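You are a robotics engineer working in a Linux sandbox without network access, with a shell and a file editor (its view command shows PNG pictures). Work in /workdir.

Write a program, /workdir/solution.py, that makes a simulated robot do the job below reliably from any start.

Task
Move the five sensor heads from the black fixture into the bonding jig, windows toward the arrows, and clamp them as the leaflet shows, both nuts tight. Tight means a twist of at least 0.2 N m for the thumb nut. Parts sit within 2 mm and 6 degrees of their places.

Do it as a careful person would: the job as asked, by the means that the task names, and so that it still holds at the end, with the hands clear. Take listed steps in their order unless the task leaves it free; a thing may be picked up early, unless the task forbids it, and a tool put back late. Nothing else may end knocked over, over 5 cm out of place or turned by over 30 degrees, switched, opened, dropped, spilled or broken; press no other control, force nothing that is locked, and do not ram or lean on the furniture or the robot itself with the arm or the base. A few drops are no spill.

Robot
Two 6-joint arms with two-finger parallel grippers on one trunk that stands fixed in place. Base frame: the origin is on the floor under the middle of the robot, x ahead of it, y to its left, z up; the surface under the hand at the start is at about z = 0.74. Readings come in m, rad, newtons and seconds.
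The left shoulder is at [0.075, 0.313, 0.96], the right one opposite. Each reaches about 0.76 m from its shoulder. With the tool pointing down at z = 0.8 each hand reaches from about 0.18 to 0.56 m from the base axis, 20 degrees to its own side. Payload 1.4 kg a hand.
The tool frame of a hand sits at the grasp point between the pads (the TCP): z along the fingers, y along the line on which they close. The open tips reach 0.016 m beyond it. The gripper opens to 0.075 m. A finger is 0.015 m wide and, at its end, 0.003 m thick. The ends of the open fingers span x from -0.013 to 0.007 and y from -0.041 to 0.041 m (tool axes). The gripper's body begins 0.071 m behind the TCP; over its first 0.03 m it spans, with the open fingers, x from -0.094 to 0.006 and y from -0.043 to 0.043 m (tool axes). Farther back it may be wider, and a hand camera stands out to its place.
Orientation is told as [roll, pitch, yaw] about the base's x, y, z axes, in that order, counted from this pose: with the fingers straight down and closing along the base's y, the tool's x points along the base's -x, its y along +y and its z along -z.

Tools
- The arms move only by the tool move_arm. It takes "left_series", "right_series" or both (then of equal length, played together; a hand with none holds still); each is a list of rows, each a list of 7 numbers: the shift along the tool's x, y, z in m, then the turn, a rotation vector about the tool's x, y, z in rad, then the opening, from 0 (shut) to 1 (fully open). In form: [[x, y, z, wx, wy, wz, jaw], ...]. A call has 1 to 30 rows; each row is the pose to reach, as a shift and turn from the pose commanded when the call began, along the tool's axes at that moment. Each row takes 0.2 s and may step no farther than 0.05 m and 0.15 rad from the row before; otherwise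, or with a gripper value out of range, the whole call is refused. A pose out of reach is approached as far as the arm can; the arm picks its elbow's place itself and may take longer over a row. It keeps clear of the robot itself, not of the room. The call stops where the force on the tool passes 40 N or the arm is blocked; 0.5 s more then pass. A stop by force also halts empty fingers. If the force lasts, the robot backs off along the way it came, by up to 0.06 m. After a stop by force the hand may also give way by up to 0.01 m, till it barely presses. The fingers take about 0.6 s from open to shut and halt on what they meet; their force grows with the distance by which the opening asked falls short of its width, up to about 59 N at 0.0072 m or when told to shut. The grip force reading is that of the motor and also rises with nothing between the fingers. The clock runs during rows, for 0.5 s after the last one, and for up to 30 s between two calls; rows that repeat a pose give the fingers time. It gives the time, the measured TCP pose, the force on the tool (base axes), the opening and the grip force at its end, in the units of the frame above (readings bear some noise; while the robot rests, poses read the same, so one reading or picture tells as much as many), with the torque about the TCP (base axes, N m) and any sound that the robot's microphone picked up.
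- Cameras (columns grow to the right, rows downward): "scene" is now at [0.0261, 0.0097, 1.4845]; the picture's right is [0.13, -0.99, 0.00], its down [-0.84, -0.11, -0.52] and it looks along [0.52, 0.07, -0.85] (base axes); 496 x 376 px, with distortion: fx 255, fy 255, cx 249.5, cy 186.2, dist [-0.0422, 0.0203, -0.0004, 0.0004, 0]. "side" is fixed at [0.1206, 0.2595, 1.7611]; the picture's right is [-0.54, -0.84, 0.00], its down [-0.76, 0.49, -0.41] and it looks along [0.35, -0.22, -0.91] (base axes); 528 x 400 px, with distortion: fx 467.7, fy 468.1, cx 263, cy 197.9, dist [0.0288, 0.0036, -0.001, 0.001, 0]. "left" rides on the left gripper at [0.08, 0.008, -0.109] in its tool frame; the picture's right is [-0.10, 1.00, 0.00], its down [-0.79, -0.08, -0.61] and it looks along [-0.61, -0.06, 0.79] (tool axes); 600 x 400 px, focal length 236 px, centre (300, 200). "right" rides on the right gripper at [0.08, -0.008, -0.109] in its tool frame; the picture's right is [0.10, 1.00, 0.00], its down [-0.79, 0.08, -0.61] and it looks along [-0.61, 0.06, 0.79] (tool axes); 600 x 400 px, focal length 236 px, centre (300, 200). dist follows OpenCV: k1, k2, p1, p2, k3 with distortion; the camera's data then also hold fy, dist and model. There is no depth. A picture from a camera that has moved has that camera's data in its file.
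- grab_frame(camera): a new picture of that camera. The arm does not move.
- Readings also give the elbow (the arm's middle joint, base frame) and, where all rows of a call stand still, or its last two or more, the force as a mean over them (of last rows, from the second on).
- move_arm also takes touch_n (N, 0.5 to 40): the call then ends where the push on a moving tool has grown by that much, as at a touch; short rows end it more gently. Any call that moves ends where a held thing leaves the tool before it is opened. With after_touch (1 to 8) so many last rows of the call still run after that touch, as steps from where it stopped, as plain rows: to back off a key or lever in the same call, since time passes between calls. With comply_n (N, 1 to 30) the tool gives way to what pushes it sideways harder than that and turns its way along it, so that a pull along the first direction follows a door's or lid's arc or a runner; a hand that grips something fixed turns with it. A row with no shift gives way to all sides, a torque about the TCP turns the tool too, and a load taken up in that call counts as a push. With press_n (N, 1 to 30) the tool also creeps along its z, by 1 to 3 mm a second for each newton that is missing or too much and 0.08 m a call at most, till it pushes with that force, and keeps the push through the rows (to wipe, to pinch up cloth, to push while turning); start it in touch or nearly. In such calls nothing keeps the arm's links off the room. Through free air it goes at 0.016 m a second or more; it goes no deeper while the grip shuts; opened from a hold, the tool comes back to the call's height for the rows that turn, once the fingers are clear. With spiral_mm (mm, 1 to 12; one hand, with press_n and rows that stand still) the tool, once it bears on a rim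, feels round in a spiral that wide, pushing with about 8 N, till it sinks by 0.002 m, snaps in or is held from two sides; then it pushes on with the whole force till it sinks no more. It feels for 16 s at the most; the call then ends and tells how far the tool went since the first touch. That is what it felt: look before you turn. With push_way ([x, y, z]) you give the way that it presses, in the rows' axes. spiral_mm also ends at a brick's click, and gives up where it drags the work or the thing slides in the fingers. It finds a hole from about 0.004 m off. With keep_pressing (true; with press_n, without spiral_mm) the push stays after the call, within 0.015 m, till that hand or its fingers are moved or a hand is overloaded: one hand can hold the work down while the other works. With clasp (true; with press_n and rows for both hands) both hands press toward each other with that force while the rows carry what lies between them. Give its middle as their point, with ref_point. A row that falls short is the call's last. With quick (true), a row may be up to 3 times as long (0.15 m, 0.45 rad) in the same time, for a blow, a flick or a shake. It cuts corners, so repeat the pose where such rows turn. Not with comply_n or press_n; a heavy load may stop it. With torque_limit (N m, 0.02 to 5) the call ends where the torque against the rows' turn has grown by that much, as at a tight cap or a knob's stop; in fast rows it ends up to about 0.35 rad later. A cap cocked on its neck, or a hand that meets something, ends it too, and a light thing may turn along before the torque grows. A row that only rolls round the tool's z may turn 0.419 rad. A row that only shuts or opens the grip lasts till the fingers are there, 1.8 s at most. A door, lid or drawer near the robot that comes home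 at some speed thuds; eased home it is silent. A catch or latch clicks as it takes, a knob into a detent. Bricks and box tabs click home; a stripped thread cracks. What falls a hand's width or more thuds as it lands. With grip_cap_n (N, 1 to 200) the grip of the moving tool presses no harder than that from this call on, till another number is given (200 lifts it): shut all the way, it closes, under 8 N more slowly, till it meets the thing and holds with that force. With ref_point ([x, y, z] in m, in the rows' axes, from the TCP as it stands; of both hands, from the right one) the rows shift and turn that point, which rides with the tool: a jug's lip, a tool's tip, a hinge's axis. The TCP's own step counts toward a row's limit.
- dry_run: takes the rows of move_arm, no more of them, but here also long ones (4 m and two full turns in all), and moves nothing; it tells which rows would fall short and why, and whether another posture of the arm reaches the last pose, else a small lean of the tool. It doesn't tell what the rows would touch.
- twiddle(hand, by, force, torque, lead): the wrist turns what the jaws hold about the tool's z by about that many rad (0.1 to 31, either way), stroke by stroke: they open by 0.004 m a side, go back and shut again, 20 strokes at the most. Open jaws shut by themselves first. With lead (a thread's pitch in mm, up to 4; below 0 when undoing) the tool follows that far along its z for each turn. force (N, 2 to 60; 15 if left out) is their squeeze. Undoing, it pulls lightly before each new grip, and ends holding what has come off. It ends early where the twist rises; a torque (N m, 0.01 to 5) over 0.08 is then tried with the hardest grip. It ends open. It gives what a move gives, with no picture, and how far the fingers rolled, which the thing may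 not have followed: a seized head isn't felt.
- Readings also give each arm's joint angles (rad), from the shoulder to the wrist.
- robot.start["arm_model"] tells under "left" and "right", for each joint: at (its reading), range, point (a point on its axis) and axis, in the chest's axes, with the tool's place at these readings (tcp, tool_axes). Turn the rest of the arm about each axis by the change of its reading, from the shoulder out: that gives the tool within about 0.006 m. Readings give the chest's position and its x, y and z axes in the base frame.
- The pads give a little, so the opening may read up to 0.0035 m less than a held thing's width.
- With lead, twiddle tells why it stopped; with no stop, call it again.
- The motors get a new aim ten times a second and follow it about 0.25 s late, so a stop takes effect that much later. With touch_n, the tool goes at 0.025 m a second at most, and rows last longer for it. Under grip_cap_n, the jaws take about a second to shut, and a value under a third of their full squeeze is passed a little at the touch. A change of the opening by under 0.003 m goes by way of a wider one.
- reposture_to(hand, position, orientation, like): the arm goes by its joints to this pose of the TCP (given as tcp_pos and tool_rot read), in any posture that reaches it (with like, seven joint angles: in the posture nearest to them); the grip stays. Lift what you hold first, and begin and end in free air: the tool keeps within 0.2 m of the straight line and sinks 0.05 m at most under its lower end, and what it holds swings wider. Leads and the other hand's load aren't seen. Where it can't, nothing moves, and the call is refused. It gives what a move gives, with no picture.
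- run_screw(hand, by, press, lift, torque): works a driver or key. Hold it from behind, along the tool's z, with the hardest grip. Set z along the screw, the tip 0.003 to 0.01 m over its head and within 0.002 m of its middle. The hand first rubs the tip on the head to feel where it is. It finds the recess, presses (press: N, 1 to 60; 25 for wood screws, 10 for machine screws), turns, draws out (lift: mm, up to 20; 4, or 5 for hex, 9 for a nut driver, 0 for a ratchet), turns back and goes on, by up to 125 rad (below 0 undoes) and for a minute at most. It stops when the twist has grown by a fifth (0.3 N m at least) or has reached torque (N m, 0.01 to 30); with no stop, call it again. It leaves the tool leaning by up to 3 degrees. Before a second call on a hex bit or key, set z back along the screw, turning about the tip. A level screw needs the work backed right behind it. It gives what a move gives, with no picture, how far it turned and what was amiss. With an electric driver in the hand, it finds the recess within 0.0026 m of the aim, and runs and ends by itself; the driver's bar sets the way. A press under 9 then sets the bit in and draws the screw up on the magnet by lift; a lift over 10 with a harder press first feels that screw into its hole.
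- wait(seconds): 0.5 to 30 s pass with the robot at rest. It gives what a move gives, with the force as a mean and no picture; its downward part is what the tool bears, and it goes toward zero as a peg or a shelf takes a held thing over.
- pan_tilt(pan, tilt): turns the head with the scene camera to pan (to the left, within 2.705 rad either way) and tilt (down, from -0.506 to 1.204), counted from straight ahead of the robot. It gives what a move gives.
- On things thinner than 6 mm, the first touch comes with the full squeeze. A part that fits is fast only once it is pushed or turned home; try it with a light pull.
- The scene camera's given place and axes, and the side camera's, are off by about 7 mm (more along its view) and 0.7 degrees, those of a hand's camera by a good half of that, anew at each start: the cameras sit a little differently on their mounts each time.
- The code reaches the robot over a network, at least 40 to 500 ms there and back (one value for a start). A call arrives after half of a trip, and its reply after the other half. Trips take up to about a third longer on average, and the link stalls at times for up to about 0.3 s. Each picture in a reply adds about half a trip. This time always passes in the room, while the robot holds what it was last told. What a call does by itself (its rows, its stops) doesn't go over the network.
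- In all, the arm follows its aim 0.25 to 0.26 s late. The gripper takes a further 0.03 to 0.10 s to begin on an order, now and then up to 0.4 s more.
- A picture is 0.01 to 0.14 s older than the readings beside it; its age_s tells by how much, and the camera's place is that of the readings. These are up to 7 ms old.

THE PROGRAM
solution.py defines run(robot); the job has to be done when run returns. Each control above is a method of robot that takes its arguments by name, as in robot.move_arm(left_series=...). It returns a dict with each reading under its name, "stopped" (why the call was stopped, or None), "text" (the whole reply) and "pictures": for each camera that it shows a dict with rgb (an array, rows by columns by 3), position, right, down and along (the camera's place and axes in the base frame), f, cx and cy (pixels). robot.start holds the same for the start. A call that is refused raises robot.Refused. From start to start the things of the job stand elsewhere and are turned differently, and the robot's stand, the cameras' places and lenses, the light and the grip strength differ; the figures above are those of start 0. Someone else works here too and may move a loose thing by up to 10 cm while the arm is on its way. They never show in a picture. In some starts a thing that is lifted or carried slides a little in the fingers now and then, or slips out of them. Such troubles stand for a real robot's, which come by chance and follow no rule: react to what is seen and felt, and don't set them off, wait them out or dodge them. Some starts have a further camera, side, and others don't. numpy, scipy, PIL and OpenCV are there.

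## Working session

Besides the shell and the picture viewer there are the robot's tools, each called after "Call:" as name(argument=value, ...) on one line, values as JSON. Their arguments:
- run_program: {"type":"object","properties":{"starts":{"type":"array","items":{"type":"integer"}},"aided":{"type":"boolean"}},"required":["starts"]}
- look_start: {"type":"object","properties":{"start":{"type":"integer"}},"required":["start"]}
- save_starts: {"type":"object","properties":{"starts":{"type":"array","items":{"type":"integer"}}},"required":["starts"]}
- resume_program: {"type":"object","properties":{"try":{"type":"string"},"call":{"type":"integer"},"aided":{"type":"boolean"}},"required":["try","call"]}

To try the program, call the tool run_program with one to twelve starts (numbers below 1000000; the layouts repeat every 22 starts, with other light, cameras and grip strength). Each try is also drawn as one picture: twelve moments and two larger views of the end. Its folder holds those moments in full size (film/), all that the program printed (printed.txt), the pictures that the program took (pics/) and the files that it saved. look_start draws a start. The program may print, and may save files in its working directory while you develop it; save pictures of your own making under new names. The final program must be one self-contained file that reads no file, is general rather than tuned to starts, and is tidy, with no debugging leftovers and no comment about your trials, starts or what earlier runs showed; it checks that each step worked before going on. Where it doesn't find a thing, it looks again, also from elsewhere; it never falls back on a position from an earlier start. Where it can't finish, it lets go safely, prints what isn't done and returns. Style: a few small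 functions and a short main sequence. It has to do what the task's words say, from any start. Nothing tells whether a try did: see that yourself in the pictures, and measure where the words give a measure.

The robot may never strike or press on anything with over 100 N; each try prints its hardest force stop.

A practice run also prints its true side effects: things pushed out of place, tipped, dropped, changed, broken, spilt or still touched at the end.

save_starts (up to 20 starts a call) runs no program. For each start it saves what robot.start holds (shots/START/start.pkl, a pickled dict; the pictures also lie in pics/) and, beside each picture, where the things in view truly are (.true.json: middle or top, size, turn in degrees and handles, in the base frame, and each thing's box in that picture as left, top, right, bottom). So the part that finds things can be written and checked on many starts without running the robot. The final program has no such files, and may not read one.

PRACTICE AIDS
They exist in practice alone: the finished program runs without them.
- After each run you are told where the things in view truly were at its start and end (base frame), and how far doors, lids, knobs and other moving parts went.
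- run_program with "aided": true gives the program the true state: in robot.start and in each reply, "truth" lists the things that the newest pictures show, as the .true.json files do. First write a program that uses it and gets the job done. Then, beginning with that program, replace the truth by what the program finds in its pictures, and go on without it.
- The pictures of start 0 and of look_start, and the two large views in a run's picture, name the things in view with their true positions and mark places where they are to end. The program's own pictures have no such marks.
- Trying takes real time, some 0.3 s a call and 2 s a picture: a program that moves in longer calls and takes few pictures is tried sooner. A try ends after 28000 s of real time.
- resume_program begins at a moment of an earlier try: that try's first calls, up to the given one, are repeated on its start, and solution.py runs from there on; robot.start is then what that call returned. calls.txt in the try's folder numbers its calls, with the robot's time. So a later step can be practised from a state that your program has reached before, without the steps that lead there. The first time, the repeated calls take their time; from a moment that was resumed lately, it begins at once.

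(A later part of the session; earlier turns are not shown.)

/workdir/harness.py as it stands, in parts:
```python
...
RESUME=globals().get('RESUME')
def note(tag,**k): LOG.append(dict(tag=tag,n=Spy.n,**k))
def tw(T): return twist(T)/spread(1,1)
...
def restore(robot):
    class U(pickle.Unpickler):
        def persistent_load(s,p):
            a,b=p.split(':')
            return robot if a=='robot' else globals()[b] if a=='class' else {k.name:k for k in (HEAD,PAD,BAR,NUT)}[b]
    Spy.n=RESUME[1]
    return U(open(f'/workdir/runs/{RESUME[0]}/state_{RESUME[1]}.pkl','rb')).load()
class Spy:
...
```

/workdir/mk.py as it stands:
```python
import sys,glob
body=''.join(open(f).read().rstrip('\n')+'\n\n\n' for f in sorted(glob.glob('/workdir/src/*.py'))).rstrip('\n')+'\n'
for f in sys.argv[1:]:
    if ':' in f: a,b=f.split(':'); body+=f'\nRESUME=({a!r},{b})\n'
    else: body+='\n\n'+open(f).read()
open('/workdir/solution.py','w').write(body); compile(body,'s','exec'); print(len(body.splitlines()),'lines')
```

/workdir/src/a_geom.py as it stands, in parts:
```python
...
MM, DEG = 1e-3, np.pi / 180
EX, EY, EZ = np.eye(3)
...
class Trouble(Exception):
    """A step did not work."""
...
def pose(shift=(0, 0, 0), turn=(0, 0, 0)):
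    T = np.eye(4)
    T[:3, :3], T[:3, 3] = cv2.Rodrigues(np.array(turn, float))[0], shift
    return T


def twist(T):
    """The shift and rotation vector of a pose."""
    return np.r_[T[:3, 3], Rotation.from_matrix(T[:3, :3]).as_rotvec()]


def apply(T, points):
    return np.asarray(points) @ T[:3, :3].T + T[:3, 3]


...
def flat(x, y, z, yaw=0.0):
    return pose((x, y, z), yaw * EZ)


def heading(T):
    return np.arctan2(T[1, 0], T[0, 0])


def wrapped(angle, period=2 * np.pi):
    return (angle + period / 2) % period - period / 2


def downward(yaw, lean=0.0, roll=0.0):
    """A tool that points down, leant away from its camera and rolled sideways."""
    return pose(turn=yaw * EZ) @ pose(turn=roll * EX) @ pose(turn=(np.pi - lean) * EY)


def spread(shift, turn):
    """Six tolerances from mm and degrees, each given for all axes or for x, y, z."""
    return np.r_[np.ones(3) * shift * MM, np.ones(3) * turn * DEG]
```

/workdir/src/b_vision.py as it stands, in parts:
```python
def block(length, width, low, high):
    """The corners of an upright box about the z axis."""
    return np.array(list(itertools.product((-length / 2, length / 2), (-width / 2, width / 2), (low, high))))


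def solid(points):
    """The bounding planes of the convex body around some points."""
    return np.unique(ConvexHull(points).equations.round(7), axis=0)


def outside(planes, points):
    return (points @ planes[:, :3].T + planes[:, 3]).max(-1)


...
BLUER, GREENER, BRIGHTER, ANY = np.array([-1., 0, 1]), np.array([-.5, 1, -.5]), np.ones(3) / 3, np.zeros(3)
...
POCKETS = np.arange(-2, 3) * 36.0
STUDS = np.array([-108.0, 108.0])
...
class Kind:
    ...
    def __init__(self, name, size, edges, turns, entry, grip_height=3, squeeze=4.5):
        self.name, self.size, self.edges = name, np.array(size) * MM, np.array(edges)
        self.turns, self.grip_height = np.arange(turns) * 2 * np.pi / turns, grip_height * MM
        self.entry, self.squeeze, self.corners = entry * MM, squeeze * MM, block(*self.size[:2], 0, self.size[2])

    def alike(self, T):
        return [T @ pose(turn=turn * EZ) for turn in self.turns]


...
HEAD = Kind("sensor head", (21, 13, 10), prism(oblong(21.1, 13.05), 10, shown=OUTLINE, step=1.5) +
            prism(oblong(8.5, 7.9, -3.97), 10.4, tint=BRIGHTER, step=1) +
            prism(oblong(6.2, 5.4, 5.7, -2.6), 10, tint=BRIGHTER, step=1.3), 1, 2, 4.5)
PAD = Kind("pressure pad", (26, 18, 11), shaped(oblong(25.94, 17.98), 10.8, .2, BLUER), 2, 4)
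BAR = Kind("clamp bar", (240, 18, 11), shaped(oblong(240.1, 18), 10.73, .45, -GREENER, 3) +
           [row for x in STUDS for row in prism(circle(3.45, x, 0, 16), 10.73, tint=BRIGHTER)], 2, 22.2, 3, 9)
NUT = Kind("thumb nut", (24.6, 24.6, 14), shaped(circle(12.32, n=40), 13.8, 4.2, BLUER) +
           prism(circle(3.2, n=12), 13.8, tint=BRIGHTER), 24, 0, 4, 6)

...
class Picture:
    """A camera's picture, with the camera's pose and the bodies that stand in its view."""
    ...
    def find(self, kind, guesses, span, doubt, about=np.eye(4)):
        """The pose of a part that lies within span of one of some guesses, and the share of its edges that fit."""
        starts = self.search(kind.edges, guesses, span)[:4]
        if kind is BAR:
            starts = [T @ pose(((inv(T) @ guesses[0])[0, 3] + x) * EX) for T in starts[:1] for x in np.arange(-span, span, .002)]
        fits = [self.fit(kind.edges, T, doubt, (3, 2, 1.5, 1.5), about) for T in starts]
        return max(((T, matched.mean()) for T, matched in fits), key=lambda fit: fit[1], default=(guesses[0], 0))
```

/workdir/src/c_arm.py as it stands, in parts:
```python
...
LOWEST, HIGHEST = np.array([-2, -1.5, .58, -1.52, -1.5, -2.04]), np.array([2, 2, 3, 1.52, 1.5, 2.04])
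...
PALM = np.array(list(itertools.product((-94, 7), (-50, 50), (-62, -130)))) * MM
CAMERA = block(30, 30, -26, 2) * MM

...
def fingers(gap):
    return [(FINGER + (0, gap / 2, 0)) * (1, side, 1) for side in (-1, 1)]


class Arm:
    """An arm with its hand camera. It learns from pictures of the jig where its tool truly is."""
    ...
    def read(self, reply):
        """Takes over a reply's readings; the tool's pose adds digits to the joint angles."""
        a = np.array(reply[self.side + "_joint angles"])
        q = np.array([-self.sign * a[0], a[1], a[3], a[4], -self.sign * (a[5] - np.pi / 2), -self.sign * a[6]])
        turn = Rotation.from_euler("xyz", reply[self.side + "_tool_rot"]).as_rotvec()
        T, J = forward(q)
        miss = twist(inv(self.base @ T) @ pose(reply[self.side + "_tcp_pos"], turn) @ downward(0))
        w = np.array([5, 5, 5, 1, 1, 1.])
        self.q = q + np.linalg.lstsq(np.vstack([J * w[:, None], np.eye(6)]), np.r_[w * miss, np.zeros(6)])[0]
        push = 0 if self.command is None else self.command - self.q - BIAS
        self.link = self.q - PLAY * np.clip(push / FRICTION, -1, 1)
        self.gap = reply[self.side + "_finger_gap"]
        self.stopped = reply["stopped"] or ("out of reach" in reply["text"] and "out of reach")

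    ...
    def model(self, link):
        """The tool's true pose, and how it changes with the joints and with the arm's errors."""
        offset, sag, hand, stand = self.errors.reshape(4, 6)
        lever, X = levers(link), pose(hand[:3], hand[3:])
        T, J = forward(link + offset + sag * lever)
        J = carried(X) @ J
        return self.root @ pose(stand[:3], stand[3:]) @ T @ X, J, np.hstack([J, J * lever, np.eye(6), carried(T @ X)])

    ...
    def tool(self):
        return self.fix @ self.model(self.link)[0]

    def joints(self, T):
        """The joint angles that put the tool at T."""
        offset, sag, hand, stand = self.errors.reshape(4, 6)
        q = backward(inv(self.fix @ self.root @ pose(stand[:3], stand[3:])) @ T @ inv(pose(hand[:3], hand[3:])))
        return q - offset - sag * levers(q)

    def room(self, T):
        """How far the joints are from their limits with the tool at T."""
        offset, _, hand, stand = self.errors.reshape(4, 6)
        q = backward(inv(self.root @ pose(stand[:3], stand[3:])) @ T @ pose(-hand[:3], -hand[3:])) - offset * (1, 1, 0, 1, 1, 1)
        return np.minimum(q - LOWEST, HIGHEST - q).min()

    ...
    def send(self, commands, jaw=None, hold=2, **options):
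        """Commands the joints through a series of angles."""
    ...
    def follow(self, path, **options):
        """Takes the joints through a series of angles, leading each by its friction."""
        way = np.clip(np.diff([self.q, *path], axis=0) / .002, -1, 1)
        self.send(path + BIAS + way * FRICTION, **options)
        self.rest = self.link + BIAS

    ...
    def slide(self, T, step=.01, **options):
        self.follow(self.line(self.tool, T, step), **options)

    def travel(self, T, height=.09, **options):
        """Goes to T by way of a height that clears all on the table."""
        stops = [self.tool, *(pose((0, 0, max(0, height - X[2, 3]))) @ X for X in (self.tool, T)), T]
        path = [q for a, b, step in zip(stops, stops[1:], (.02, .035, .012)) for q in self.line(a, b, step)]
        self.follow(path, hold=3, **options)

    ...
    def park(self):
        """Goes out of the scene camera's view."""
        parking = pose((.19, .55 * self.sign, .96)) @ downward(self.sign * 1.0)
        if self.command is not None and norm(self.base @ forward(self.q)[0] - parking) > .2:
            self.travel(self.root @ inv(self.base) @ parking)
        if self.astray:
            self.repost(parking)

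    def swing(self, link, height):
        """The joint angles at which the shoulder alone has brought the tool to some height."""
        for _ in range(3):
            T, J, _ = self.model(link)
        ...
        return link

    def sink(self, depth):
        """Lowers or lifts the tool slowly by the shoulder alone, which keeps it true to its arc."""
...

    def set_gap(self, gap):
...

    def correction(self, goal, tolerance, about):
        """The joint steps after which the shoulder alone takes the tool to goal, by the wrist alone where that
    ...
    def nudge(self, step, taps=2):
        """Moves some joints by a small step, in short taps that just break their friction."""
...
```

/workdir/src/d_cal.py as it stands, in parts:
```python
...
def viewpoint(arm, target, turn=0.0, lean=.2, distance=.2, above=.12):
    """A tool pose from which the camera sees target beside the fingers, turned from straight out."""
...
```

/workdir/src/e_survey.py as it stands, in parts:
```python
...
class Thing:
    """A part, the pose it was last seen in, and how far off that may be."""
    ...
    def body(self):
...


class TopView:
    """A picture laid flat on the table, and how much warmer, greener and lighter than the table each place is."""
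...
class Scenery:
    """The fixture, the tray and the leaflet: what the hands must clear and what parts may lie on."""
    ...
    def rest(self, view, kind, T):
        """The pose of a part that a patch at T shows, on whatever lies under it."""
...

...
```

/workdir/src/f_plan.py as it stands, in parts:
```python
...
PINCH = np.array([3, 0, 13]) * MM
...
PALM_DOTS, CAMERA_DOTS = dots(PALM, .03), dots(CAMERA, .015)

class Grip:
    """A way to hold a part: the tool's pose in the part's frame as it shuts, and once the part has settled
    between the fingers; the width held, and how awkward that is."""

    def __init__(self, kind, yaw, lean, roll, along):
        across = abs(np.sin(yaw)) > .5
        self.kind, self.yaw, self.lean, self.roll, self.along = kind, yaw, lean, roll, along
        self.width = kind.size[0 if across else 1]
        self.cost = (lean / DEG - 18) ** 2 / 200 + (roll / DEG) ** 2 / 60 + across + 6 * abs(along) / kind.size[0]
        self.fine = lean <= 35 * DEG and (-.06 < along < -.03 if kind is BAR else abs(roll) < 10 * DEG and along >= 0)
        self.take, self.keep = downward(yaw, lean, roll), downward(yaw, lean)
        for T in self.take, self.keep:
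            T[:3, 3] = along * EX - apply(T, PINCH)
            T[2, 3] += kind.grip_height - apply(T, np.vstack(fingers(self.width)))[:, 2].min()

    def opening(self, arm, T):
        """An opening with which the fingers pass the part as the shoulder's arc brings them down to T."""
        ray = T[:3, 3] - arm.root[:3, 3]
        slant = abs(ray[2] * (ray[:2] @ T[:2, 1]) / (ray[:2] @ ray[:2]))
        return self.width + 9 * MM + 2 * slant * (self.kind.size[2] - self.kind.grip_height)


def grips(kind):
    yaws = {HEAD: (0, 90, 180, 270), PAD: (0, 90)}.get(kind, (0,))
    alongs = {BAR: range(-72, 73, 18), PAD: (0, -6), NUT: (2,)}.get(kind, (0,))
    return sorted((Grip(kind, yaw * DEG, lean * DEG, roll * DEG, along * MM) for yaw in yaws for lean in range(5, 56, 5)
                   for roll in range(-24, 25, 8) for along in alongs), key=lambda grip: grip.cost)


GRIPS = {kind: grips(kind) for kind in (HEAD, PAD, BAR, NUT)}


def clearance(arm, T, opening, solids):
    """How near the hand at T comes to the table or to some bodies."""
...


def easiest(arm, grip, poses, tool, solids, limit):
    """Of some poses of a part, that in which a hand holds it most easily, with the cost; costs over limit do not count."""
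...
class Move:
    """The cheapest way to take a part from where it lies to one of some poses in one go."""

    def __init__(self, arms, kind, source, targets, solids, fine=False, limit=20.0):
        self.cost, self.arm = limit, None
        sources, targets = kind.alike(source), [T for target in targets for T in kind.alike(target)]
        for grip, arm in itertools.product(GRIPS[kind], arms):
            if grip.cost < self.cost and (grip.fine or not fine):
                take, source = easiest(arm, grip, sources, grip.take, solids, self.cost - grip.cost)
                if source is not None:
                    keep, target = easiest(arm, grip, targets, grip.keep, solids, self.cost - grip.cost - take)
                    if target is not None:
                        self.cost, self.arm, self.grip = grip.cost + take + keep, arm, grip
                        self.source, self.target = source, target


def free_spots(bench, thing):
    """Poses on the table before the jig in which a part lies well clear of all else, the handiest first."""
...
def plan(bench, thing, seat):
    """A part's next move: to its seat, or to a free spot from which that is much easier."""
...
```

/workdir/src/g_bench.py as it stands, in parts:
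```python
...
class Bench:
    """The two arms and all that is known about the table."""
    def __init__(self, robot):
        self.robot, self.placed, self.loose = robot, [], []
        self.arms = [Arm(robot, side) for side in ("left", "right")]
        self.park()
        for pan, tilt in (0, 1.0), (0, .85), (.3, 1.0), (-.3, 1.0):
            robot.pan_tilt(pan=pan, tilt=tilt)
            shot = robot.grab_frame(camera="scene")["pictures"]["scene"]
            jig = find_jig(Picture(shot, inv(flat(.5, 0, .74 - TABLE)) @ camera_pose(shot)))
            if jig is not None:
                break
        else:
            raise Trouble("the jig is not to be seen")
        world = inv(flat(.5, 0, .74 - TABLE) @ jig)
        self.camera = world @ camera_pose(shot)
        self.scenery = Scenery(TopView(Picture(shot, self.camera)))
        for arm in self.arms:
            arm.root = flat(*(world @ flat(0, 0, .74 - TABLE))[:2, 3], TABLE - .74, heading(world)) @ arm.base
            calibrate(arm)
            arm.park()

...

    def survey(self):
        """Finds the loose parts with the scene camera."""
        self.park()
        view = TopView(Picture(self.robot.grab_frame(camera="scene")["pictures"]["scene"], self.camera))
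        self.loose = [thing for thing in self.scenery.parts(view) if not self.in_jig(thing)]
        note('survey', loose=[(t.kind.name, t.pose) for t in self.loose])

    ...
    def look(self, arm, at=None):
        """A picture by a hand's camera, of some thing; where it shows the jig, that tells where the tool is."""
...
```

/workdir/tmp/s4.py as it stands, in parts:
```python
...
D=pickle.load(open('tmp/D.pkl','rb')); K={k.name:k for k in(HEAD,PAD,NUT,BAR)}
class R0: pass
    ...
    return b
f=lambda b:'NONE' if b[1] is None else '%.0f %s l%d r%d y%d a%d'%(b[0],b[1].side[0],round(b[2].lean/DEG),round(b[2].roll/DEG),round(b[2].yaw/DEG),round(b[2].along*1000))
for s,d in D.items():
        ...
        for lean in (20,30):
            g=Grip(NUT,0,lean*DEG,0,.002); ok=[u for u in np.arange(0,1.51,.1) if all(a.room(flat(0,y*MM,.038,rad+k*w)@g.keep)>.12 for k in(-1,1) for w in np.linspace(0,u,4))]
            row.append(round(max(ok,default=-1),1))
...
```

```bash
cd /workdir && cat > tmp/s5.py <<'EOF'
exec(open('tmp/s4.py').read().split('for s,d in D.items()')[0])
d=D[23]; r=R0(); r.start=d['start']; arms=[Arm(r,x) for x in('left','right')]
for a in arms: a.root=inv(d['jig'])@a.base
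v=TopView(Picture(d['scene'],d['cam'])); sc=Scenery(v)
things=[Thing(K[t['name']],inv(d['jig'])@flat(*t['centre'][:2],t['centre'][2]-t['size'][2]/2,t['yaw']*DEG),False) for t in d['truth'] if t['name'] in K]
print(tw(d['jig']),[(t.kind.name[-3:],tw(t.pose)[[0,1,5]].round()) for t in things if t.kind is not HEAD])
t=min(things,key=lambda t:norm(t.pose[:2,3]-(.154,-.029)))
bodies=[*sc.blocks,*sc.rims,*sc.leaflet,*(u.body() for u in things if u is not t)]; solids=[solid(b) for b in bodies]
out=[]
for a in arms:
  for yaw in (0,90,180,270):
   for skew in (-24,-12,0,12,24):
    for lean in range(25,61,5):
     for roll in range(-32,33,8):
      for along in (0,-6):
        g=Grip(PAD,(yaw+skew)*DEG,lean*DEG,roll*DEG,0); T=t.pose@g.take; T[:3,3]+=along*MM*(t.pose@flat(0,0,0,yaw*DEG))[:3,0]
        rm=a.room(T)
        if rm>.045:
            c=clearance(a,T,g.width+.014,solids); out.append((round(c*1000,1),a.side,yaw,skew,lean,roll,along,a.joints(T).round(2)))
out.sort(key=lambda o:-o[0]); print(len(out))
ok=[o for o in out if o[0]>0]
for o in sorted(ok,key=lambda o:abs(o[5])+abs(o[3])/2)[:10] or out[:8]: print(o)
EOF
python3 tmp/s5.py
```

```text
[550.   0. 752.   0.   0.   0.] [('pad', array([-110.,    2.,  -19.])), ('pad', array([154., -29., -81.])), ('pad', array([ -89., -247.,   63.])), ('pad', array([  -5., -223.,   83.])), ('pad', array([  10., -366.,  -46.])), ('bar', array([ 98.,  38., -85.])), ('nut', array([ 111., -126.,  128.])), ('nut', array([-166., -114., -159.]))]
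202
(np.float64(-0.3), 'left', 0, 24, 55, 24, -6, array([-0.45,  1.46,  0.63,  0.05,  0.23,  0.64]))
(np.float64(-0.3), 'right', 90, -24, 45, 24, -6, array([0.41, 1.38, 0.68, 0.23, 0.22, 0.75]))
(np.float64(-0.3), 'right', 90, -12, 45, 24, -6, array([0.37, 1.38, 0.67, 0.22, 0.03, 0.59]))
(np.float64(-0.3), 'right', 180, -24, 55, -24, -6, array([ 0.29,  1.44,  0.64,  0.19, -0.62, -0.95]))
(np.float64(-0.9), 'right', 90, 24, 50, -16, -6, array([ 0.44,  1.38,  0.7 ,  0.16,  0.07, -0.3 ]))
(np.float64(-1.0), 'right', 90, 24, 50, -24, 0, array([ 0.47,  1.41,  0.66,  0.14,  0.18, -0.39]))
(np.float64(-1.2), 'left', 0, 24, 50, 32, -6, array([-0.49,  1.45,  0.63,  0.06,  0.07,  0.73]))
(np.float64(-1.2), 'left', 0, 24, 55, 32, 0, array([-0.48,  1.43,  0.74, -0.09,  0.14,  0.73]))
```

```bash
cd /workdir && sed -i 's/for u in things if u is not t)\]; solids/for u in things if u is not t and u.kind is not BAR)]; solids/; s/for skew in (-24,-12,0,12,24)/for skew in (0,12,-12)/' tmp/s5.py && python3 tmp/s5.py
```

```text
[550.   0. 752.   0.   0.   0.] [('pad', array([-110.,    2.,  -19.])), ('pad', array([154., -29., -81.])), ('pad', array([ -89., -247.,   63.])), ('pad', array([  -5., -223.,   83.])), ('pad', array([  10., -366.,  -46.])), ('bar', array([ 98.,  38., -85.])), ('nut', array([ 111., -126.,  128.])), ('nut', array([-166., -114., -159.]))]
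116
(np.float64(-0.3), 'right', 90, -12, 45, 24, -6, array([0.37, 1.38, 0.67, 0.22, 0.03, 0.59]))
(np.float64(-1.2), 'left', 0, 12, 55, 32, 0, array([-0.43,  1.45,  0.68, -0.02,  0.36,  0.86]))
(np.float64(-1.2), 'left', 0, 12, 55, 32, -6, array([-0.42,  1.42,  0.74, -0.04,  0.37,  0.87]))
(np.float64(-1.2), 'right', 90, -12, 45, 32, 0, array([ 0.34,  1.37,  0.74,  0.1 , -0.08,  0.66]))
(np.float64(-1.2), 'right', 90, -12, 45, 32, -6, array([ 0.34,  1.33,  0.83,  0.06, -0.08,  0.67]))
(np.float64(-2.1), 'right', 90, 0, 50, 16, -6, array([ 0.38,  1.37,  0.73,  0.14, -0.01,  0.35]))
(np.float64(-2.1), 'right', 90, -12, 50, 16, -6, array([0.42, 1.37, 0.73, 0.16, 0.19, 0.51]))
(np.float64(-3.6), 'right', 90, 0, 50, 24, 0, array([ 0.34,  1.39,  0.71,  0.1 , -0.12,  0.44]))
```

```bash
cd /workdir && python3 - <<'EOF'
s=open('src/f_plan.py').read()
a,b=s.index('class Grip'),s.index('GRIPS = ')
s=s[:a]+'''class Grip:
    """A way to hold a part: the tool's pose in the part's frame as it shuts, and once the part has settled
    between the fingers; the width held, how awkward that is, and whether it is fine enough to seat the part."""

    def __init__(self, kind, yaw, lean, roll, along, higher):
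        across = abs(np.sin(yaw)) > .5
        self.kind, self.yaw, self.lean, self.roll, self.along = kind, yaw, lean, roll, along
        self.width, self.height = kind.size[0 if across else 1], kind.grip_height + higher
        self.cost = ((lean / DEG - 18) ** 2 / 200 + (roll / DEG) ** 2 / 60 + across +
                     6 * abs(along) / kind.size[0] + higher / MM)
        self.fine = lean <= 35 * DEG and not higher and (
            -.06 < along < -.03 if kind is BAR else abs(roll) < 10 * DEG and along >= 0)
        self.take, self.keep = downward(yaw, lean, roll), downward(yaw, lean)
        for T in self.take, self.keep:
            T[:3, 3] = along * flat(0, 0, 0, yaw)[:3, 0] - apply(T, PINCH)
            T[2, 3] += self.height - apply(T, np.vstack(fingers(self.width)))[:, 2].min()

    def opening(self, arm, T):
        """An opening with which the fingers pass the part as the shoulder's arc brings them down to T."""
        ray = T[:3, 3] - arm.root[:3, 3]
        slant = abs(ray[2] * (ray[:2] @ T[:2, 1]) / (ray[:2] @ ray[:2]))
        return self.width + 9 * MM + 2 * slant * (self.kind.size[2] - self.height)


def grips(kind):
    yaws = {HEAD: (0, 90, 180, 270), PAD: (0, 90)}.get(kind, (0,))
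    alongs = {BAR: range(-72, 73, 18), PAD: (0, -5), NUT: (2,)}.get(kind, (0,))
    ways = itertools.product(yaws, range(5, 56, 5), range(-24, 25, 8), alongs, (0, 3) if kind in (PAD, NUT) else (0,))
    return sorted((Grip(kind, yaw * DEG, lean * DEG, roll * DEG, along * MM, higher * MM)
                   for yaw, lean, roll, along, higher in ways), key=lambda grip: grip.cost)


'''+s[b:]
open('src/f_plan.py','w').write(s)
EOF
sed -i 's/Grip(NUT,0,lean\*DEG,0,.002)/Grip(NUT,0,lean*DEG,0,.002,0)/; s/y%d a%d.%(b\[0\]/y%d a%d h%d'"'"'%(b[0]/; s/round(b\[2\].along\*1000))/round(b[2].along*1000),round(b[2].height*1000))/' tmp/s4.py; python3 tmp/s4.py | grep -v '| $'
```

```text
1 0.53:1.2/1.3 0.53:1.2/1.3 | pad(154,-29) NONE | bar(98,38) 9 l l30 r16 y0 a-72 h3
4 0.51:1.5/1.5 0.44:1.5/1.5 | pad(194,-348) 5 r l45 r-8 y0 a0 h3
8 0.53:1.2/1.3 0.53:1.2/1.3 | pad(157,-119) 6 r l45 r8 y0 a0 h3 | bar(82,134) 6 l l25 r16 y0 a0 h3
11 0.50:1.5/1.5 0.46:1.5/1.5 | bar(141,-61) 9 l l35 r16 y0 a-72 h3
12 0.50:1.5/1.5 0.46:1.5/1.5 | bar(131,-32) 8 l l30 r16 y0 a-54 h3
14 0.50:1.5/1.5 0.46:1.5/1.5 | bar(141,57) 5 l l30 r8 y0 a-72 h3
15 0.55:0.6/1.1 0.51:1.5/1.5 | nut(108,-36) 5 l l45 r0 y0 a2 h4 -> 5 l l45 r0 y0 a2 h4
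16 0.48:1.5/1.5 0.48:1.5/1.5 | pad(164,-13) 6 r l45 r0 y90 a0 h3 -> 11 l l50 r16 y0 a0 h3
17 0.50:1.5/1.5 0.46:1.5/1.5 | bar(110,92) 6 l l20 r16 y0 a0 h3
18 0.48:1.5/1.5 0.48:1.5/1.5 | bar(133,95) 8 r l45 r-8 y0 a-72 h3
19 0.48:1.5/1.5 0.48:1.5/1.5 | bar(139,-109) 7 r l30 r-16 y0 a0 h3
21 0.50:1.5/1.5 0.46:1.5/1.5 | bar(107,52) 5 l l30 r8 y0 a-36 h3 | nut(221,-239) 6 r l50 r0 y0 a2 h4
```

```bash
cd /workdir && cat > tmp/s5.py <<'EOF'
exec(open('tmp/s4.py').read().split('for s,d in D.items()')[0])
LOWEST[2]=.3
d=D[23]; r=R0(); r.start=d['start']; arms=[Arm(r,x) for x in('left','right')]
for a in arms: a.root=inv(d['jig'])@a.base
v=TopView(Picture(d['scene'],d['cam'])); sc=Scenery(v)
things=[Thing(K[t['name']],inv(d['jig'])@flat(*t['centre'][:2],t['centre'][2]-t['size'][2]/2,t['yaw']*DEG),False) for t in d['truth'] if t['name'] in K]
t=min(things,key=lambda t:norm(t.pose[:2,3]-(.154,-.029)))
bodies=[*sc.blocks,*sc.rims,*sc.leaflet,*(u.body() for u in things if u is not t and u.kind is not BAR)]; solids=[solid(b) for b in bodies]
out=[]
for a in arms:
  for g in GRIPS[PAD]:
    for S in PAD.alike(t.pose):
        T=S@g.take; rm=a.room(T)
        if rm>.07:
            c=clearance(a,T,g.opening(a,T),solids); cam=apply(T@a.mount,CAMERA_DOTS); cc=[outside(p,cam).min() for p in solids]
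            out.append((round(c*1000,1),a.side[0],*(round(x/DEG) for x in (g.yaw,g.lean,g.roll)),g.along,g.height,a.joints(T)[2].round(2),int(np.argmin(cc)),round(min(cc)*1000,1),round(g.cost,1)))
for o in sorted([o for o in out if o[0]>0],key=lambda o:-o[7])[:12]: print(*o)
print()
for o in sorted([o for o in out if o[7]>.62],key=lambda o:-o[0])[:6]: print(*o)
EOF
python3 tmp/s5.py
```

```text
0.5 r 90 45 24 -0.005 0.003 0.47 1 3.6 15.4
3.5 r 90 45 24 -0.005 0.006 0.47 1 6.6 18.4

-1.2 r 90 50 24 0.0 0.006 0.72 1 -1.2 18.7
-1.2 r 90 50 24 -0.005 0.006 0.79 1 -1.2 19.9
-1.6 r 90 50 16 -0.005 0.006 0.71 1 -1.6 14.5
-2.1 r 90 50 16 -0.005 0.003 0.71 0 -2.1 11.5
-3.6 r 90 50 24 0.0 0.003 0.71 0 -3.6 15.7
-3.6 r 90 50 24 -0.005 0.003 0.79 0 -3.6 16.9
```

```bash
cd /workdir && python3 - <<'EOF'
import cv2,glob,numpy as np
fs=[sorted(glob.glob(f'runs/{r}/film/*.png'))[k] for r,k in(('020_start7',-1),('018_start7',-1),('023_start7',-1))]
ims=[cv2.imread(f) for f in fs]
cv2.imwrite('tmp/a.png',np.hstack([cv2.resize(im[100:260,x:x+160],(480,480),interpolation=cv2.INTER_CUBIC) for im,x in zip(ims,(360,280,290))]))
EOF
```

```text
(no output)
```

View /workdir/tmp/a.png

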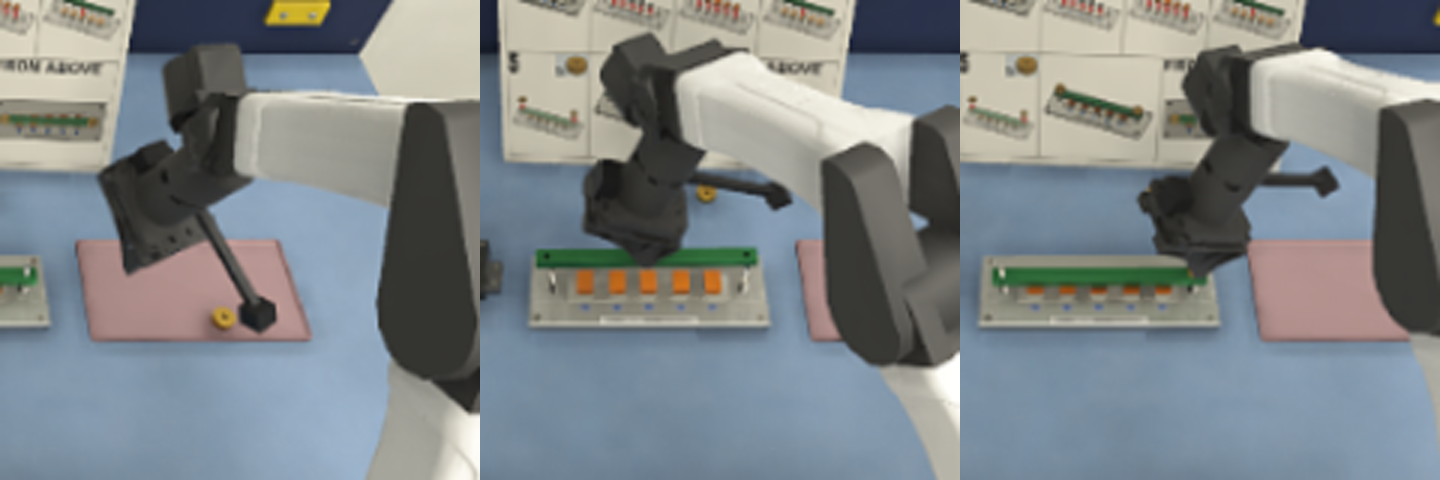

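```bash
cd /workdir && python3 - <<'EOF'
def sub(f,a,b):
    s=open(f).read(); assert a in s,(f,a); open(f,'w').write(s.replace(a,b))
sub('src/c_arm.py','block(30, 30, -26, 2)','block(24, 24, -24, 0)')
sub('src/c_arm.py','''        self.gap = reply[self.side + "_finger_gap"]
''','''        self.gap, self.torque = reply[self.side + "_finger_gap"], reply[self.side + "_wrist_torque"][2]
''')
sub('src/b_vision.py','tint=BRIGHTER), 24, 0, 4, 6)','tint=BRIGHTER), 24, 5, 4, 6)')
s=open('src/f_plan.py').read()
s=s.replace('fine=False, limit=20.0','fine=False, limit=30.0')
open('src/f_plan.py','w').write(s)
sub('src/g_bench.py','''    def survey(self):''','''    def nearest(self, thing):
        return min(self.arms, key=lambda arm: norm(arm.root[:2, 3] - thing.pose[:2, 3]))

    def survey(self):''')
sub('src/g_bench.py','self.robot, self.placed, self.loose = robot, [], []','self.robot, self.placed, self.loose, self.strays = robot, [], [], []')
EOF
cat > src/h_handle.py <<'EOF'
# ---------------------------------------------------------------- looking closely

def locate(picture, thing, span, turns=(0,)):
    """Finds a part in a hand's picture, near where it lay and at that level; tells whether it is there."""
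    doubt = spread(np.array([5, 5, .02]), np.array([.05, .05, 10]))
    T, share = picture.find(thing.kind, [thing.pose @ pose(turn=turn * EZ) for turn in turns], span, doubt)
    note('locate', kind=thing.kind.name, T=T, before=thing.pose, share=share, cam=picture.camera)
    if share > .55:
        thing.pose, thing.rough = T, False
    return share > .55


def inspect(bench, thing):
    """Takes a close look at a part and its neighbours."""
    arm, place = bench.nearest(thing), thing.pose[:3, 3].copy()
    bench.park(but=arm)
    arm.travel(viewpoint(arm, place, 0, .1, .19, .2), jaw=.075)
    picture = bench.look(arm, thing)
    near = [other for other in bench.loose if other is thing or norm(other.pose[:3, 3] - place) < .045]
    for other in near:
        locate(picture, other, .016, other.kind.headings)
    if thing.rough:
        raise Trouble(f"the {thing.kind.name} is not where it was")
    shift = pose((place - thing.pose[:3, 3]) * (not arm.fixed))
    for other in near:
        other.pose = other.pose if other.rough else shift @ other.pose


def examine(bench, arm, thing):
    """Finds a part on the jig from two sides, which tells its height too."""
    mark, A, b = thing.kind.size * EZ * .9, [], []
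    for turn, lean in (-.6, .1), (.6, .4):
        arm.travel(viewpoint(arm, thing.pose[:3, 3], turn, lean, .15, .2), jaw=.075)
        picture = bench.look(arm, thing)
        if not locate(picture, thing, .012, thing.kind.headings):
            raise Trouble(f"the {thing.kind.name} is not to be seen on the jig")
        ray = apply(thing.pose, mark) - picture.camera[:3, 3]
        A.append(np.cross(ray / norm(ray), np.eye(3)))
        b.append(A[-1] @ picture.camera[:3, 3])
    thing.pose = flat(*np.linalg.lstsq(np.vstack(A), np.concatenate(b))[0] - mark, heading(thing.pose))


def in_hand(arm, picture):
    """Where the held part is, and the line of sight to it. A picture hardly tells its distance, so that is kept."""
    kind, T, eye = arm.held.kind, arm.tool @ arm.hold, picture.camera[:3, 3]
    sight = apply(T, kind.size * EZ / 2) - eye
    ray = sight / norm(sight)
    if kind is BAR:
        seen, share = picture.find(kind, [T], .008, spread(np.array([3, 1, 2]), np.array([.5, 3, 1])))
    else:
        side = np.cross(arm.tool[:3, 1], ray) / norm(np.cross(arm.tool[:3, 1], ray))
        about = inv(T) @ pose(eye + sight, Rotation.from_matrix(np.c_[side, np.cross(ray, side), ray]).as_rotvec())
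        seen, share = picture.find(kind, [T], .008, spread(np.array([2, 1, .02]), np.array([.5, 3, .5])), about)
        now = apply(seen, kind.size * EZ / 2) - eye
        seen = pose(now * (norm(sight) / norm(now) - 1)) @ seen
    note('inhand', kind=kind.name, T=seen, before=T, share=share, cam=picture.camera, moved=tw(inv(T) @ seen))
    if share < .5:
        raise Trouble(f"the {kind.name} is not to be seen between the fingers")
    return seen, ray


# ---------------------------------------------------------------- picking and placing

def line_up(arm, aim, tolerance, rounds=9):
    """Nudges a hand until its shoulder alone can lower it to the pose that aim tells after each look."""
    for k in range(rounds):
        goal, about = aim()
        step, off = arm.correction(goal, tolerance, about)
        note('line', off=off, step=step, height=arm.tool[2, 3] - goal[2, 3])
        if off < 1 + .15 * k:
            return goal
        arm.nudge(step)
    raise Trouble(f"the {arm.side} hand does not come to its aim")


def above(arm, T, height):
    """The pose from which the shoulder alone lowers the tool by height to T."""
    return arm.fix @ arm.model(arm.swing(arm.joints(T), T[2, 3] + height))[0]


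def come_beside(bench, arm, thing, grip):
    """Brings the open fingers down on both sides of a part."""
    def aim():
        if not locate(bench.look(arm, thing), thing, .012):
            raise Trouble(f"the {kind.name} is not where it was")
        if kind is NUT:
            thing.pose = flat(*thing.pose[:3, 3], heading(arm.tool @ inv(grip.take)))
        return thing.pose @ grip.take, pose(PINCH)

    kind, rise = thing.kind, thing.kind.size[2] - grip.height + 8 * MM
    bench.park(but=arm)
    arm.travel(above(arm, thing.pose @ grip.take, rise), jaw=grip.opening(arm, thing.pose @ grip.take))
    for _ in range(4):
        goal = line_up(arm, aim, spread(np.array([1.2, 1, 1.2]), np.array([3, 4, 2.5])))
        arm.sink(arm.tool[2, 3] - goal[2, 3])
        high = -aim()[0][2, 3] + arm.tool[2, 3]
        note('depth', high=high, miss=tw(inv(arm.tool) @ thing.pose @ grip.take))
        arm.drag[1] += np.clip(high, -2 * MM, 2 * MM)
        if (-1.5 if kind is HEAD else -4) * MM < high < 1.7 * MM:
            return
        arm.sink(-rise + high)
    raise Trouble(f"the fingers do not come down beside the {kind.name}")


def pick(bench, thing, move):
    """Takes a part up and learns how it sits in the hand."""
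    arm, grip, kind, thing.pose = move.arm, move.grip, thing.kind, move.source
    come_beside(bench, arm, thing, grip)
    arm.set_gap(grip.width - kind.squeeze)
    note('shut', gap=arm.gap, force=arm.robot.last[arm.side + '_finger_force'])
    slip = twist(inv(thing.pose @ grip.take) @ arm.tool)
    thing.pose = pose(slip[1] * arm.tool[:3, 1] * (1, 1, 0)) @ thing.pose
    if not -2.5 * MM < arm.gap - grip.width < 1 * MM or not locate(bench.look(arm, thing), thing, .008):
        raise Trouble(f"the fingers did not shut on the {kind.name}")
    miss = twist(inv(arm.tool @ pose(PINCH)) @ thing.pose @ grip.take @ pose(PINCH))
    arm.held, arm.grip = thing, grip
    arm.hold = pose(PINCH) @ pose(miss[:3], miss[4] * EY) @ pose(-PINCH) @ inv(grip.keep)
    note('held', miss=miss / spread(1, 1), fixed=arm.fixed)
    arm.sink(-.014)


def release(arm):
    arm.set_gap(arm.grip.opening(arm, arm.tool))
    arm.held = None
    arm.sink(-.016)


def put_down(arm, T):
    """Sets the held part down on the table."""
    goal = T @ inv(arm.hold)
    arm.travel(above(arm, goal, .014))
    arm.sink(arm.tool[2, 3] - goal[2, 3] + 4 * MM)
    arm.held.pose, arm.held.rough = arm.tool @ arm.hold, True
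    release(arm)


def lower(bench, arm, T, tolerance, beyond):
    """Lines the held part up with T and lowers it to there, and lightly on; tells where it has come to rest."""
    def aim():
        seen = in_hand(arm, bench.look(arm))[0]
        return T @ inv(seen) @ arm.tool, inv(arm.tool) @ seen

    goal = line_up(arm, aim, tolerance)
    arm.sink(arm.tool[2, 3] - goal[2, 3] + beyond + 5 * MM)
    return in_hand(arm, bench.look(arm))


def gauge(bench, arm, entry):
    """Rests the held part on the rim of its seat, whose known height tells the part's distance from the camera."""
    beside = pose(4.5 * MM * EY) @ entry
    for _ in range(3):
        T, ray = lower(bench, arm, beside, spread(np.array([1.5, 1, 1]), 3), 0)
        high = (T[2, 3] + apply(T, arm.held.kind.corners)[:, 2].min()) / 2 - entry[2, 3]
        note('gauge', high=high, miss=tw(inv(beside) @ T))
        if high > 5 * MM:
            break
        arm.hold = inv(arm.tool) @ pose(-ray * high / ray[2]) @ T
        arm.sink(-.010)
        if abs(high) < 2 * MM:
            return
    raise Trouble(f"the {arm.held.kind.name} does not come to rest on its seat")


def insert(bench, arm, seat):
    """Sets the held part into its seat, trying a little to each side where it lands on the rim."""
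    kind = arm.held.kind
    entry, turn = pose(kind.entry * EZ) @ seat, {BAR: (2, 1, .25), NUT: (1.5, 1.5, 20)}.get(kind, (3, 3, 1))
    arm.travel(above(arm, entry @ inv(arm.hold), .011))
    for k, (x, y) in enumerate([(0, 0), (-.7, 0), (.7, 0), (0, 0), (0, .7), (0, -.7), (-1.3, 0), (1.3, 0)]):
        if k in (0, 3) and kind is not BAR:
            gauge(bench, arm, entry)
        aim = flat(x * MM, y * MM, 0) @ entry
        T = lower(bench, arm, aim, spread(np.array([.35, .35, 1]), np.array(turn)), min(kind.entry, 3 * MM))[0]
        if kind is BAR and apply(T, kind.corners[::2])[:, 2].max() < entry[2, 3] - 3 * MM:
            arm.slide(pose(-3 * MM * EZ) @ seat @ inv(T) @ arm.tool, 3 * MM)
            T = in_hand(arm, bench.look(arm))[0]
        note('contact', high=T[2, 3] - seat[2, 3], miss=tw(inv(seat) @ T))
        if T[2, 3] - seat[2, 3] < min(kind.entry * .45, 3 * MM) and norm(T[:2, 3] - seat[:2, 3]) < 2.5 * MM:
            arm.held.pose = flat(*seat[:3, 3], heading(seat))
            return release(arm)
        arm.sink(T[2, 3] - entry[2, 3] - .010)
    raise Trouble(f"the {kind.name} does not go into its seat")


def let_go(bench, arm):
    """Frees a hand after a step has failed; what it still holds goes to a free spot."""
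    if arm.held and arm.gap > arm.grip.width - 3 * MM and "left the tool" not in str(arm.stopped):
        kind, solids = arm.held.kind, bench.solids(arm.held)
        spots = [T for spot in itertools.islice(free_spots(bench, arm.held), 24) for T in kind.alike(spot)]
        spot = easiest(arm, arm.grip, spots, arm.grip.keep, solids, np.inf)[1]
        if spot is None:
            raise Trouble(f"there is no room for the {kind.name}")
        put_down(arm, spot)
    elif arm.jaw < 1:
        arm.held = None
        arm.send([arm.command], jaw=arm.gap + 9 * MM, hold=4)


# ---------------------------------------------------------------- turning the nuts

TIGHT, SLIPPING = .52, .38


def stroke(arm, nut):
    """A grip for turning a nut, and the headings of the longest clockwise stroke that the arm has room for."""
    x, y = nut.pose[:2, 3] - arm.root[:2, 3]
    for half, lean in itertools.product(np.arange(1.5, .2, -.25), (20, 25, 30, 35)):
        grip, yaws = Grip(NUT, 0, lean * DEG, 0, 2 * MM, 0), np.arctan2(y, x) + np.arange(half, -half - .01, -.125)
        if all(arm.room(flat(*nut.pose[:3, 3], yaw) @ grip.keep) > .15 for yaw in yaws):
            return grip, yaws
    raise Trouble("the thumb nut is out of reach")


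def follow_nut(bench, arm, nut, stud):
    """Finds how far down its stud a nut has come."""
    picture = bench.look(arm, nut)
    if not locate(picture, nut, .006):
        raise Trouble("the thumb nut is not to be seen on its stud")
    ray = apply(nut.pose, .012 * EZ) - picture.camera[:3, 3]
    nut.pose = flat(*stud, nut.pose[2, 3] + ray[2] * (stud - nut.pose[:2, 3]) @ ray[:2] / (ray[:2] @ ray[:2]))


def turn_nut(arm, path, rows):
    """Grips a nut and takes the tool along a path, some rows at a time; tells whether the twist rose enough."""
    arm.set_gap(0)
    peak = 0
    for k in range(1, len(path), rows):
        arm.follow([arm.joints(T) for T in path[k:k + rows]])
        note('twist', torque=arm.torque, gap=arm.gap, lag=(arm.command - arm.q) * 1000)
        if arm.torque > TIGHT or peak > max(arm.torque, SLIPPING):
            return True
        peak = max(peak, arm.torque)
    return False


def tighten(bench, nut):
    """Turns a nut down its stud, stroke by stroke, until it is tight on the bar."""
    arm, stud = bench.nearest(nut), np.array([0, np.sign(nut.pose[1, 3]) * STUDS[1] * MM])
    grip, yaws = stroke(arm, nut)
    nut.pose, lead = flat(*stud, nut.pose[2, 3], yaws[0]), np.zeros(3)
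    come_beside(bench, arm, nut, grip)
    follow_nut(bench, arm, nut, stud)
    for _ in range(int(70 / np.ptp(yaws))):
        path = [flat(*nut.pose[:3, 3] - 1.5 * MM * EZ, yaw) @ grip.keep for yaw in yaws]
        tight = turn_nut(arm, path, 2 if nut.pose[2, 3] < BAR_TOP + 1.5 * MM else 12)
        arm.send([arm.command], jaw=grip.width + 11 * MM, hold=4)
        if tight:
            break
        arm.follow([arm.joints(pose(lead + 1.5 * MM * EZ) @ T) for T in path[-2::-1]])
        follow_nut(bench, arm, nut, stud)
        miss = (flat(*nut.pose[:3, 3], yaws[0]) @ grip.keep - arm.tool)[:3, 3]
        lead = np.clip(lead + .7 * miss, -6 * MM, 6 * MM)
        note('stroke', z=nut.pose[2, 3] * 1000, miss=miss * 1000, fixed=arm.fixed)
    arm.sink(-.018)
    examine(bench, arm, nut)
    note('tight', T=nut.pose, tight=tight)
    if not tight or nut.pose[2, 3] > BAR_TOP + 1.5 * MM:
        raise Trouble("the thumb nut does not come down tight on the bar")
EOF
cat > src/i_main.py <<'EOF'
# ---------------------------------------------------------------- the job

SEATS = [*((HEAD, flat(0, y * MM, 3.85 * MM)) for y in POCKETS), *((PAD, flat(0, y * MM, 9.8 * MM)) for y in POCKETS),
         (BAR, flat(0, 0, 20.8 * MM, np.pi / 2)), *((NUT, flat(0, y * MM, 38 * MM)) for y in STUDS)]
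BAR_TOP = 31.5 * MM
LOADED = [solid(block(26, 240, 0, 46) * MM)]


def bring_forward(bench):
    """Moves parts from behind the jig to its front, if the loaded jig would be in the hands' way."""
    bench.survey()
    for thing in [thing for thing in bench.loose if thing.kind is not HEAD and thing.pose[0, 3] > .08]:
        inspect(bench, thing)
        spots, solids = list(itertools.islice(free_spots(bench, thing), 8)), bench.solids(thing)
        extra = LOADED if thing.kind is NUT else [solid(block(26, 170, 0, 21) * MM)]
        now, later = (Move(bench.arms, thing.kind, thing.pose, spots, solids + more) for more in ([], extra))
        note('early', what=thing.kind.name, at=thing.pose, now=now.cost, later=later.cost)
        if later.cost > now.cost + 2:
            pick(bench, thing, now)
            put_down(now.arm, now.target)


def choose(bench, kind, seat):
    """The handiest part of a kind that can be taken, and its next move."""
    bench.survey()
    alike = [thing for thing in bench.loose if thing.kind is kind or {thing.kind, kind} == {PAD, NUT}]
    alike.sort(key=lambda thing: (thing.kind is not kind, norm(thing.pose[:2, 3] - seat[:2, 3] + (.1, 0))))
    strays, bench.strays, trouble = bench.strays, [], Trouble(f"no {kind.name} is to be seen")
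    for thing in strays + alike:
        try:
            if thing.rough:
                thing.kind = kind
                inspect(bench, thing)
            return thing, plan(bench, thing, seat)
        except Trouble as why:
            note('skip', why=why)
            trouble = why
    raise trouble


def load(bench, kind, seat):
    """Brings a part to its seat, by way of a free spot if need be, and sees that it sits there."""
    for _ in range(4):
        thing, move = choose(bench, kind, seat)
        note('plan', what=kind.name, at=thing.pose, arm=move.arm.side, grip='y%.0f l%.0f r%.0f a%.0f' % (move.grip.yaw / DEG, move.grip.lean / DEG, move.grip.roll / DEG, move.grip.along * 1000), to=move.target, cost=move.cost)
        pick(bench, thing, move)
        if move.target[2, 3] < 0:
            put_down(move.arm, move.target)
            continue
        below = [other.pose[:2, 3] - seat[:2, 3] for other in bench.placed if kind is PAD and norm(other.pose[:2, 3] - seat[:2, 3]) < .005]
        insert(bench, move.arm, flat(*.7 * sum(below, np.zeros(2)), 0) @ move.target)
        examine(bench, move.arm, thing)
        miss, turn = thing.pose[:3, 3] - seat[:3, 3], wrapped(heading(thing.pose) - heading(seat), 2 * np.pi / len(kind.turns))
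        note('seated', what=kind.name, miss=miss * 1000, turn=turn / DEG)
        if norm(miss[:2]) < 1.7 * MM and miss[2] < {BAR: 1.5, NUT: 3}.get(kind, .9) * MM and (kind is NUT or abs(turn) < 4.5 * DEG):
            return bench.placed.append(thing)
        bench.strays.append(thing)
        print('MISPLACED', Spy.n, kind.name, miss * 1000)
    raise Trouble(f"the {kind.name} does not sit in its place")


def persist(bench, step, *args, tries=6):
    """Repeats a step until it works, freeing the hands after each failure."""
    for left in reversed(range(tries)):
        try:
            for arm in bench.arms:
                let_go(bench, arm)
            step(bench, *args)
            return mark(bench)
        except Trouble as trouble:
            print('TROUBLE', Spy.n, str(trouble)[:90])
            if not left:
                raise


def run(robot):
    if RESUME:
        bench, = restore(robot)
    else:
        bench = Bench(robot)
        persist(bench, bring_forward)
    for kind, seat in SEATS[len(bench.placed):]:
        persist(bench, load, kind, seat)
    for nut in bench.placed[-2:] + bench.placed[-2:-1]:
        persist(bench, tighten, nut)
    bench.park()
    print('DONE')
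EOF
python3 - <<'EOF'
def sub(f,a,b):
    s=open(f).read(); assert a in s,(f,a); open(f,'w').write(s.replace(a,b))
sub('/workdir/src/b_vision.py','''        self.entry, self.squeeze,''','''        self.headings = np.arange(-4, 5, 2) * DEG if size[0] > 100 else np.arange(0, 360 / turns, 15) * DEG
        self.entry, self.squeeze,''')
sub('/workdir/src/h_handle.py','''    elif arm.jaw < 1:
        arm.held = None
        arm.send([arm.command], jaw=arm.gap + 9 * MM, hold=4)''','''    elif arm.jaw < 1 and arm.tool[2, 3] < .08:
        arm.send([arm.command], jaw=arm.gap + 9 * MM, hold=4)
    arm.held = None''')
EOF
python3 tmp/s4.py | grep -v '| $' | head -3; python3 mk.py harness.py
```

```text
1 0.53:1.2/1.3 0.53:1.2/1.3 | pad(154,-29) 17 r l50 r16 y90 a-5 h6 -> NONE | bar(98,38) 9 l l30 r16 y0 a-72 h3
4 0.51:1.5/1.5 0.44:1.5/1.5 | pad(194,-348) 5 r l45 r-8 y0 a0 h3
8 0.53:1.2/1.3 0.53:1.2/1.3 | pad(157,-119) 6 r l45 r8 y0 a0 h3 | bar(82,134) 6 l l25 r16 y0 a0 h3
1296 lines
```

```bash
cd /workdir && python3 mk.py harness.py
```

```text
1296 lines
```

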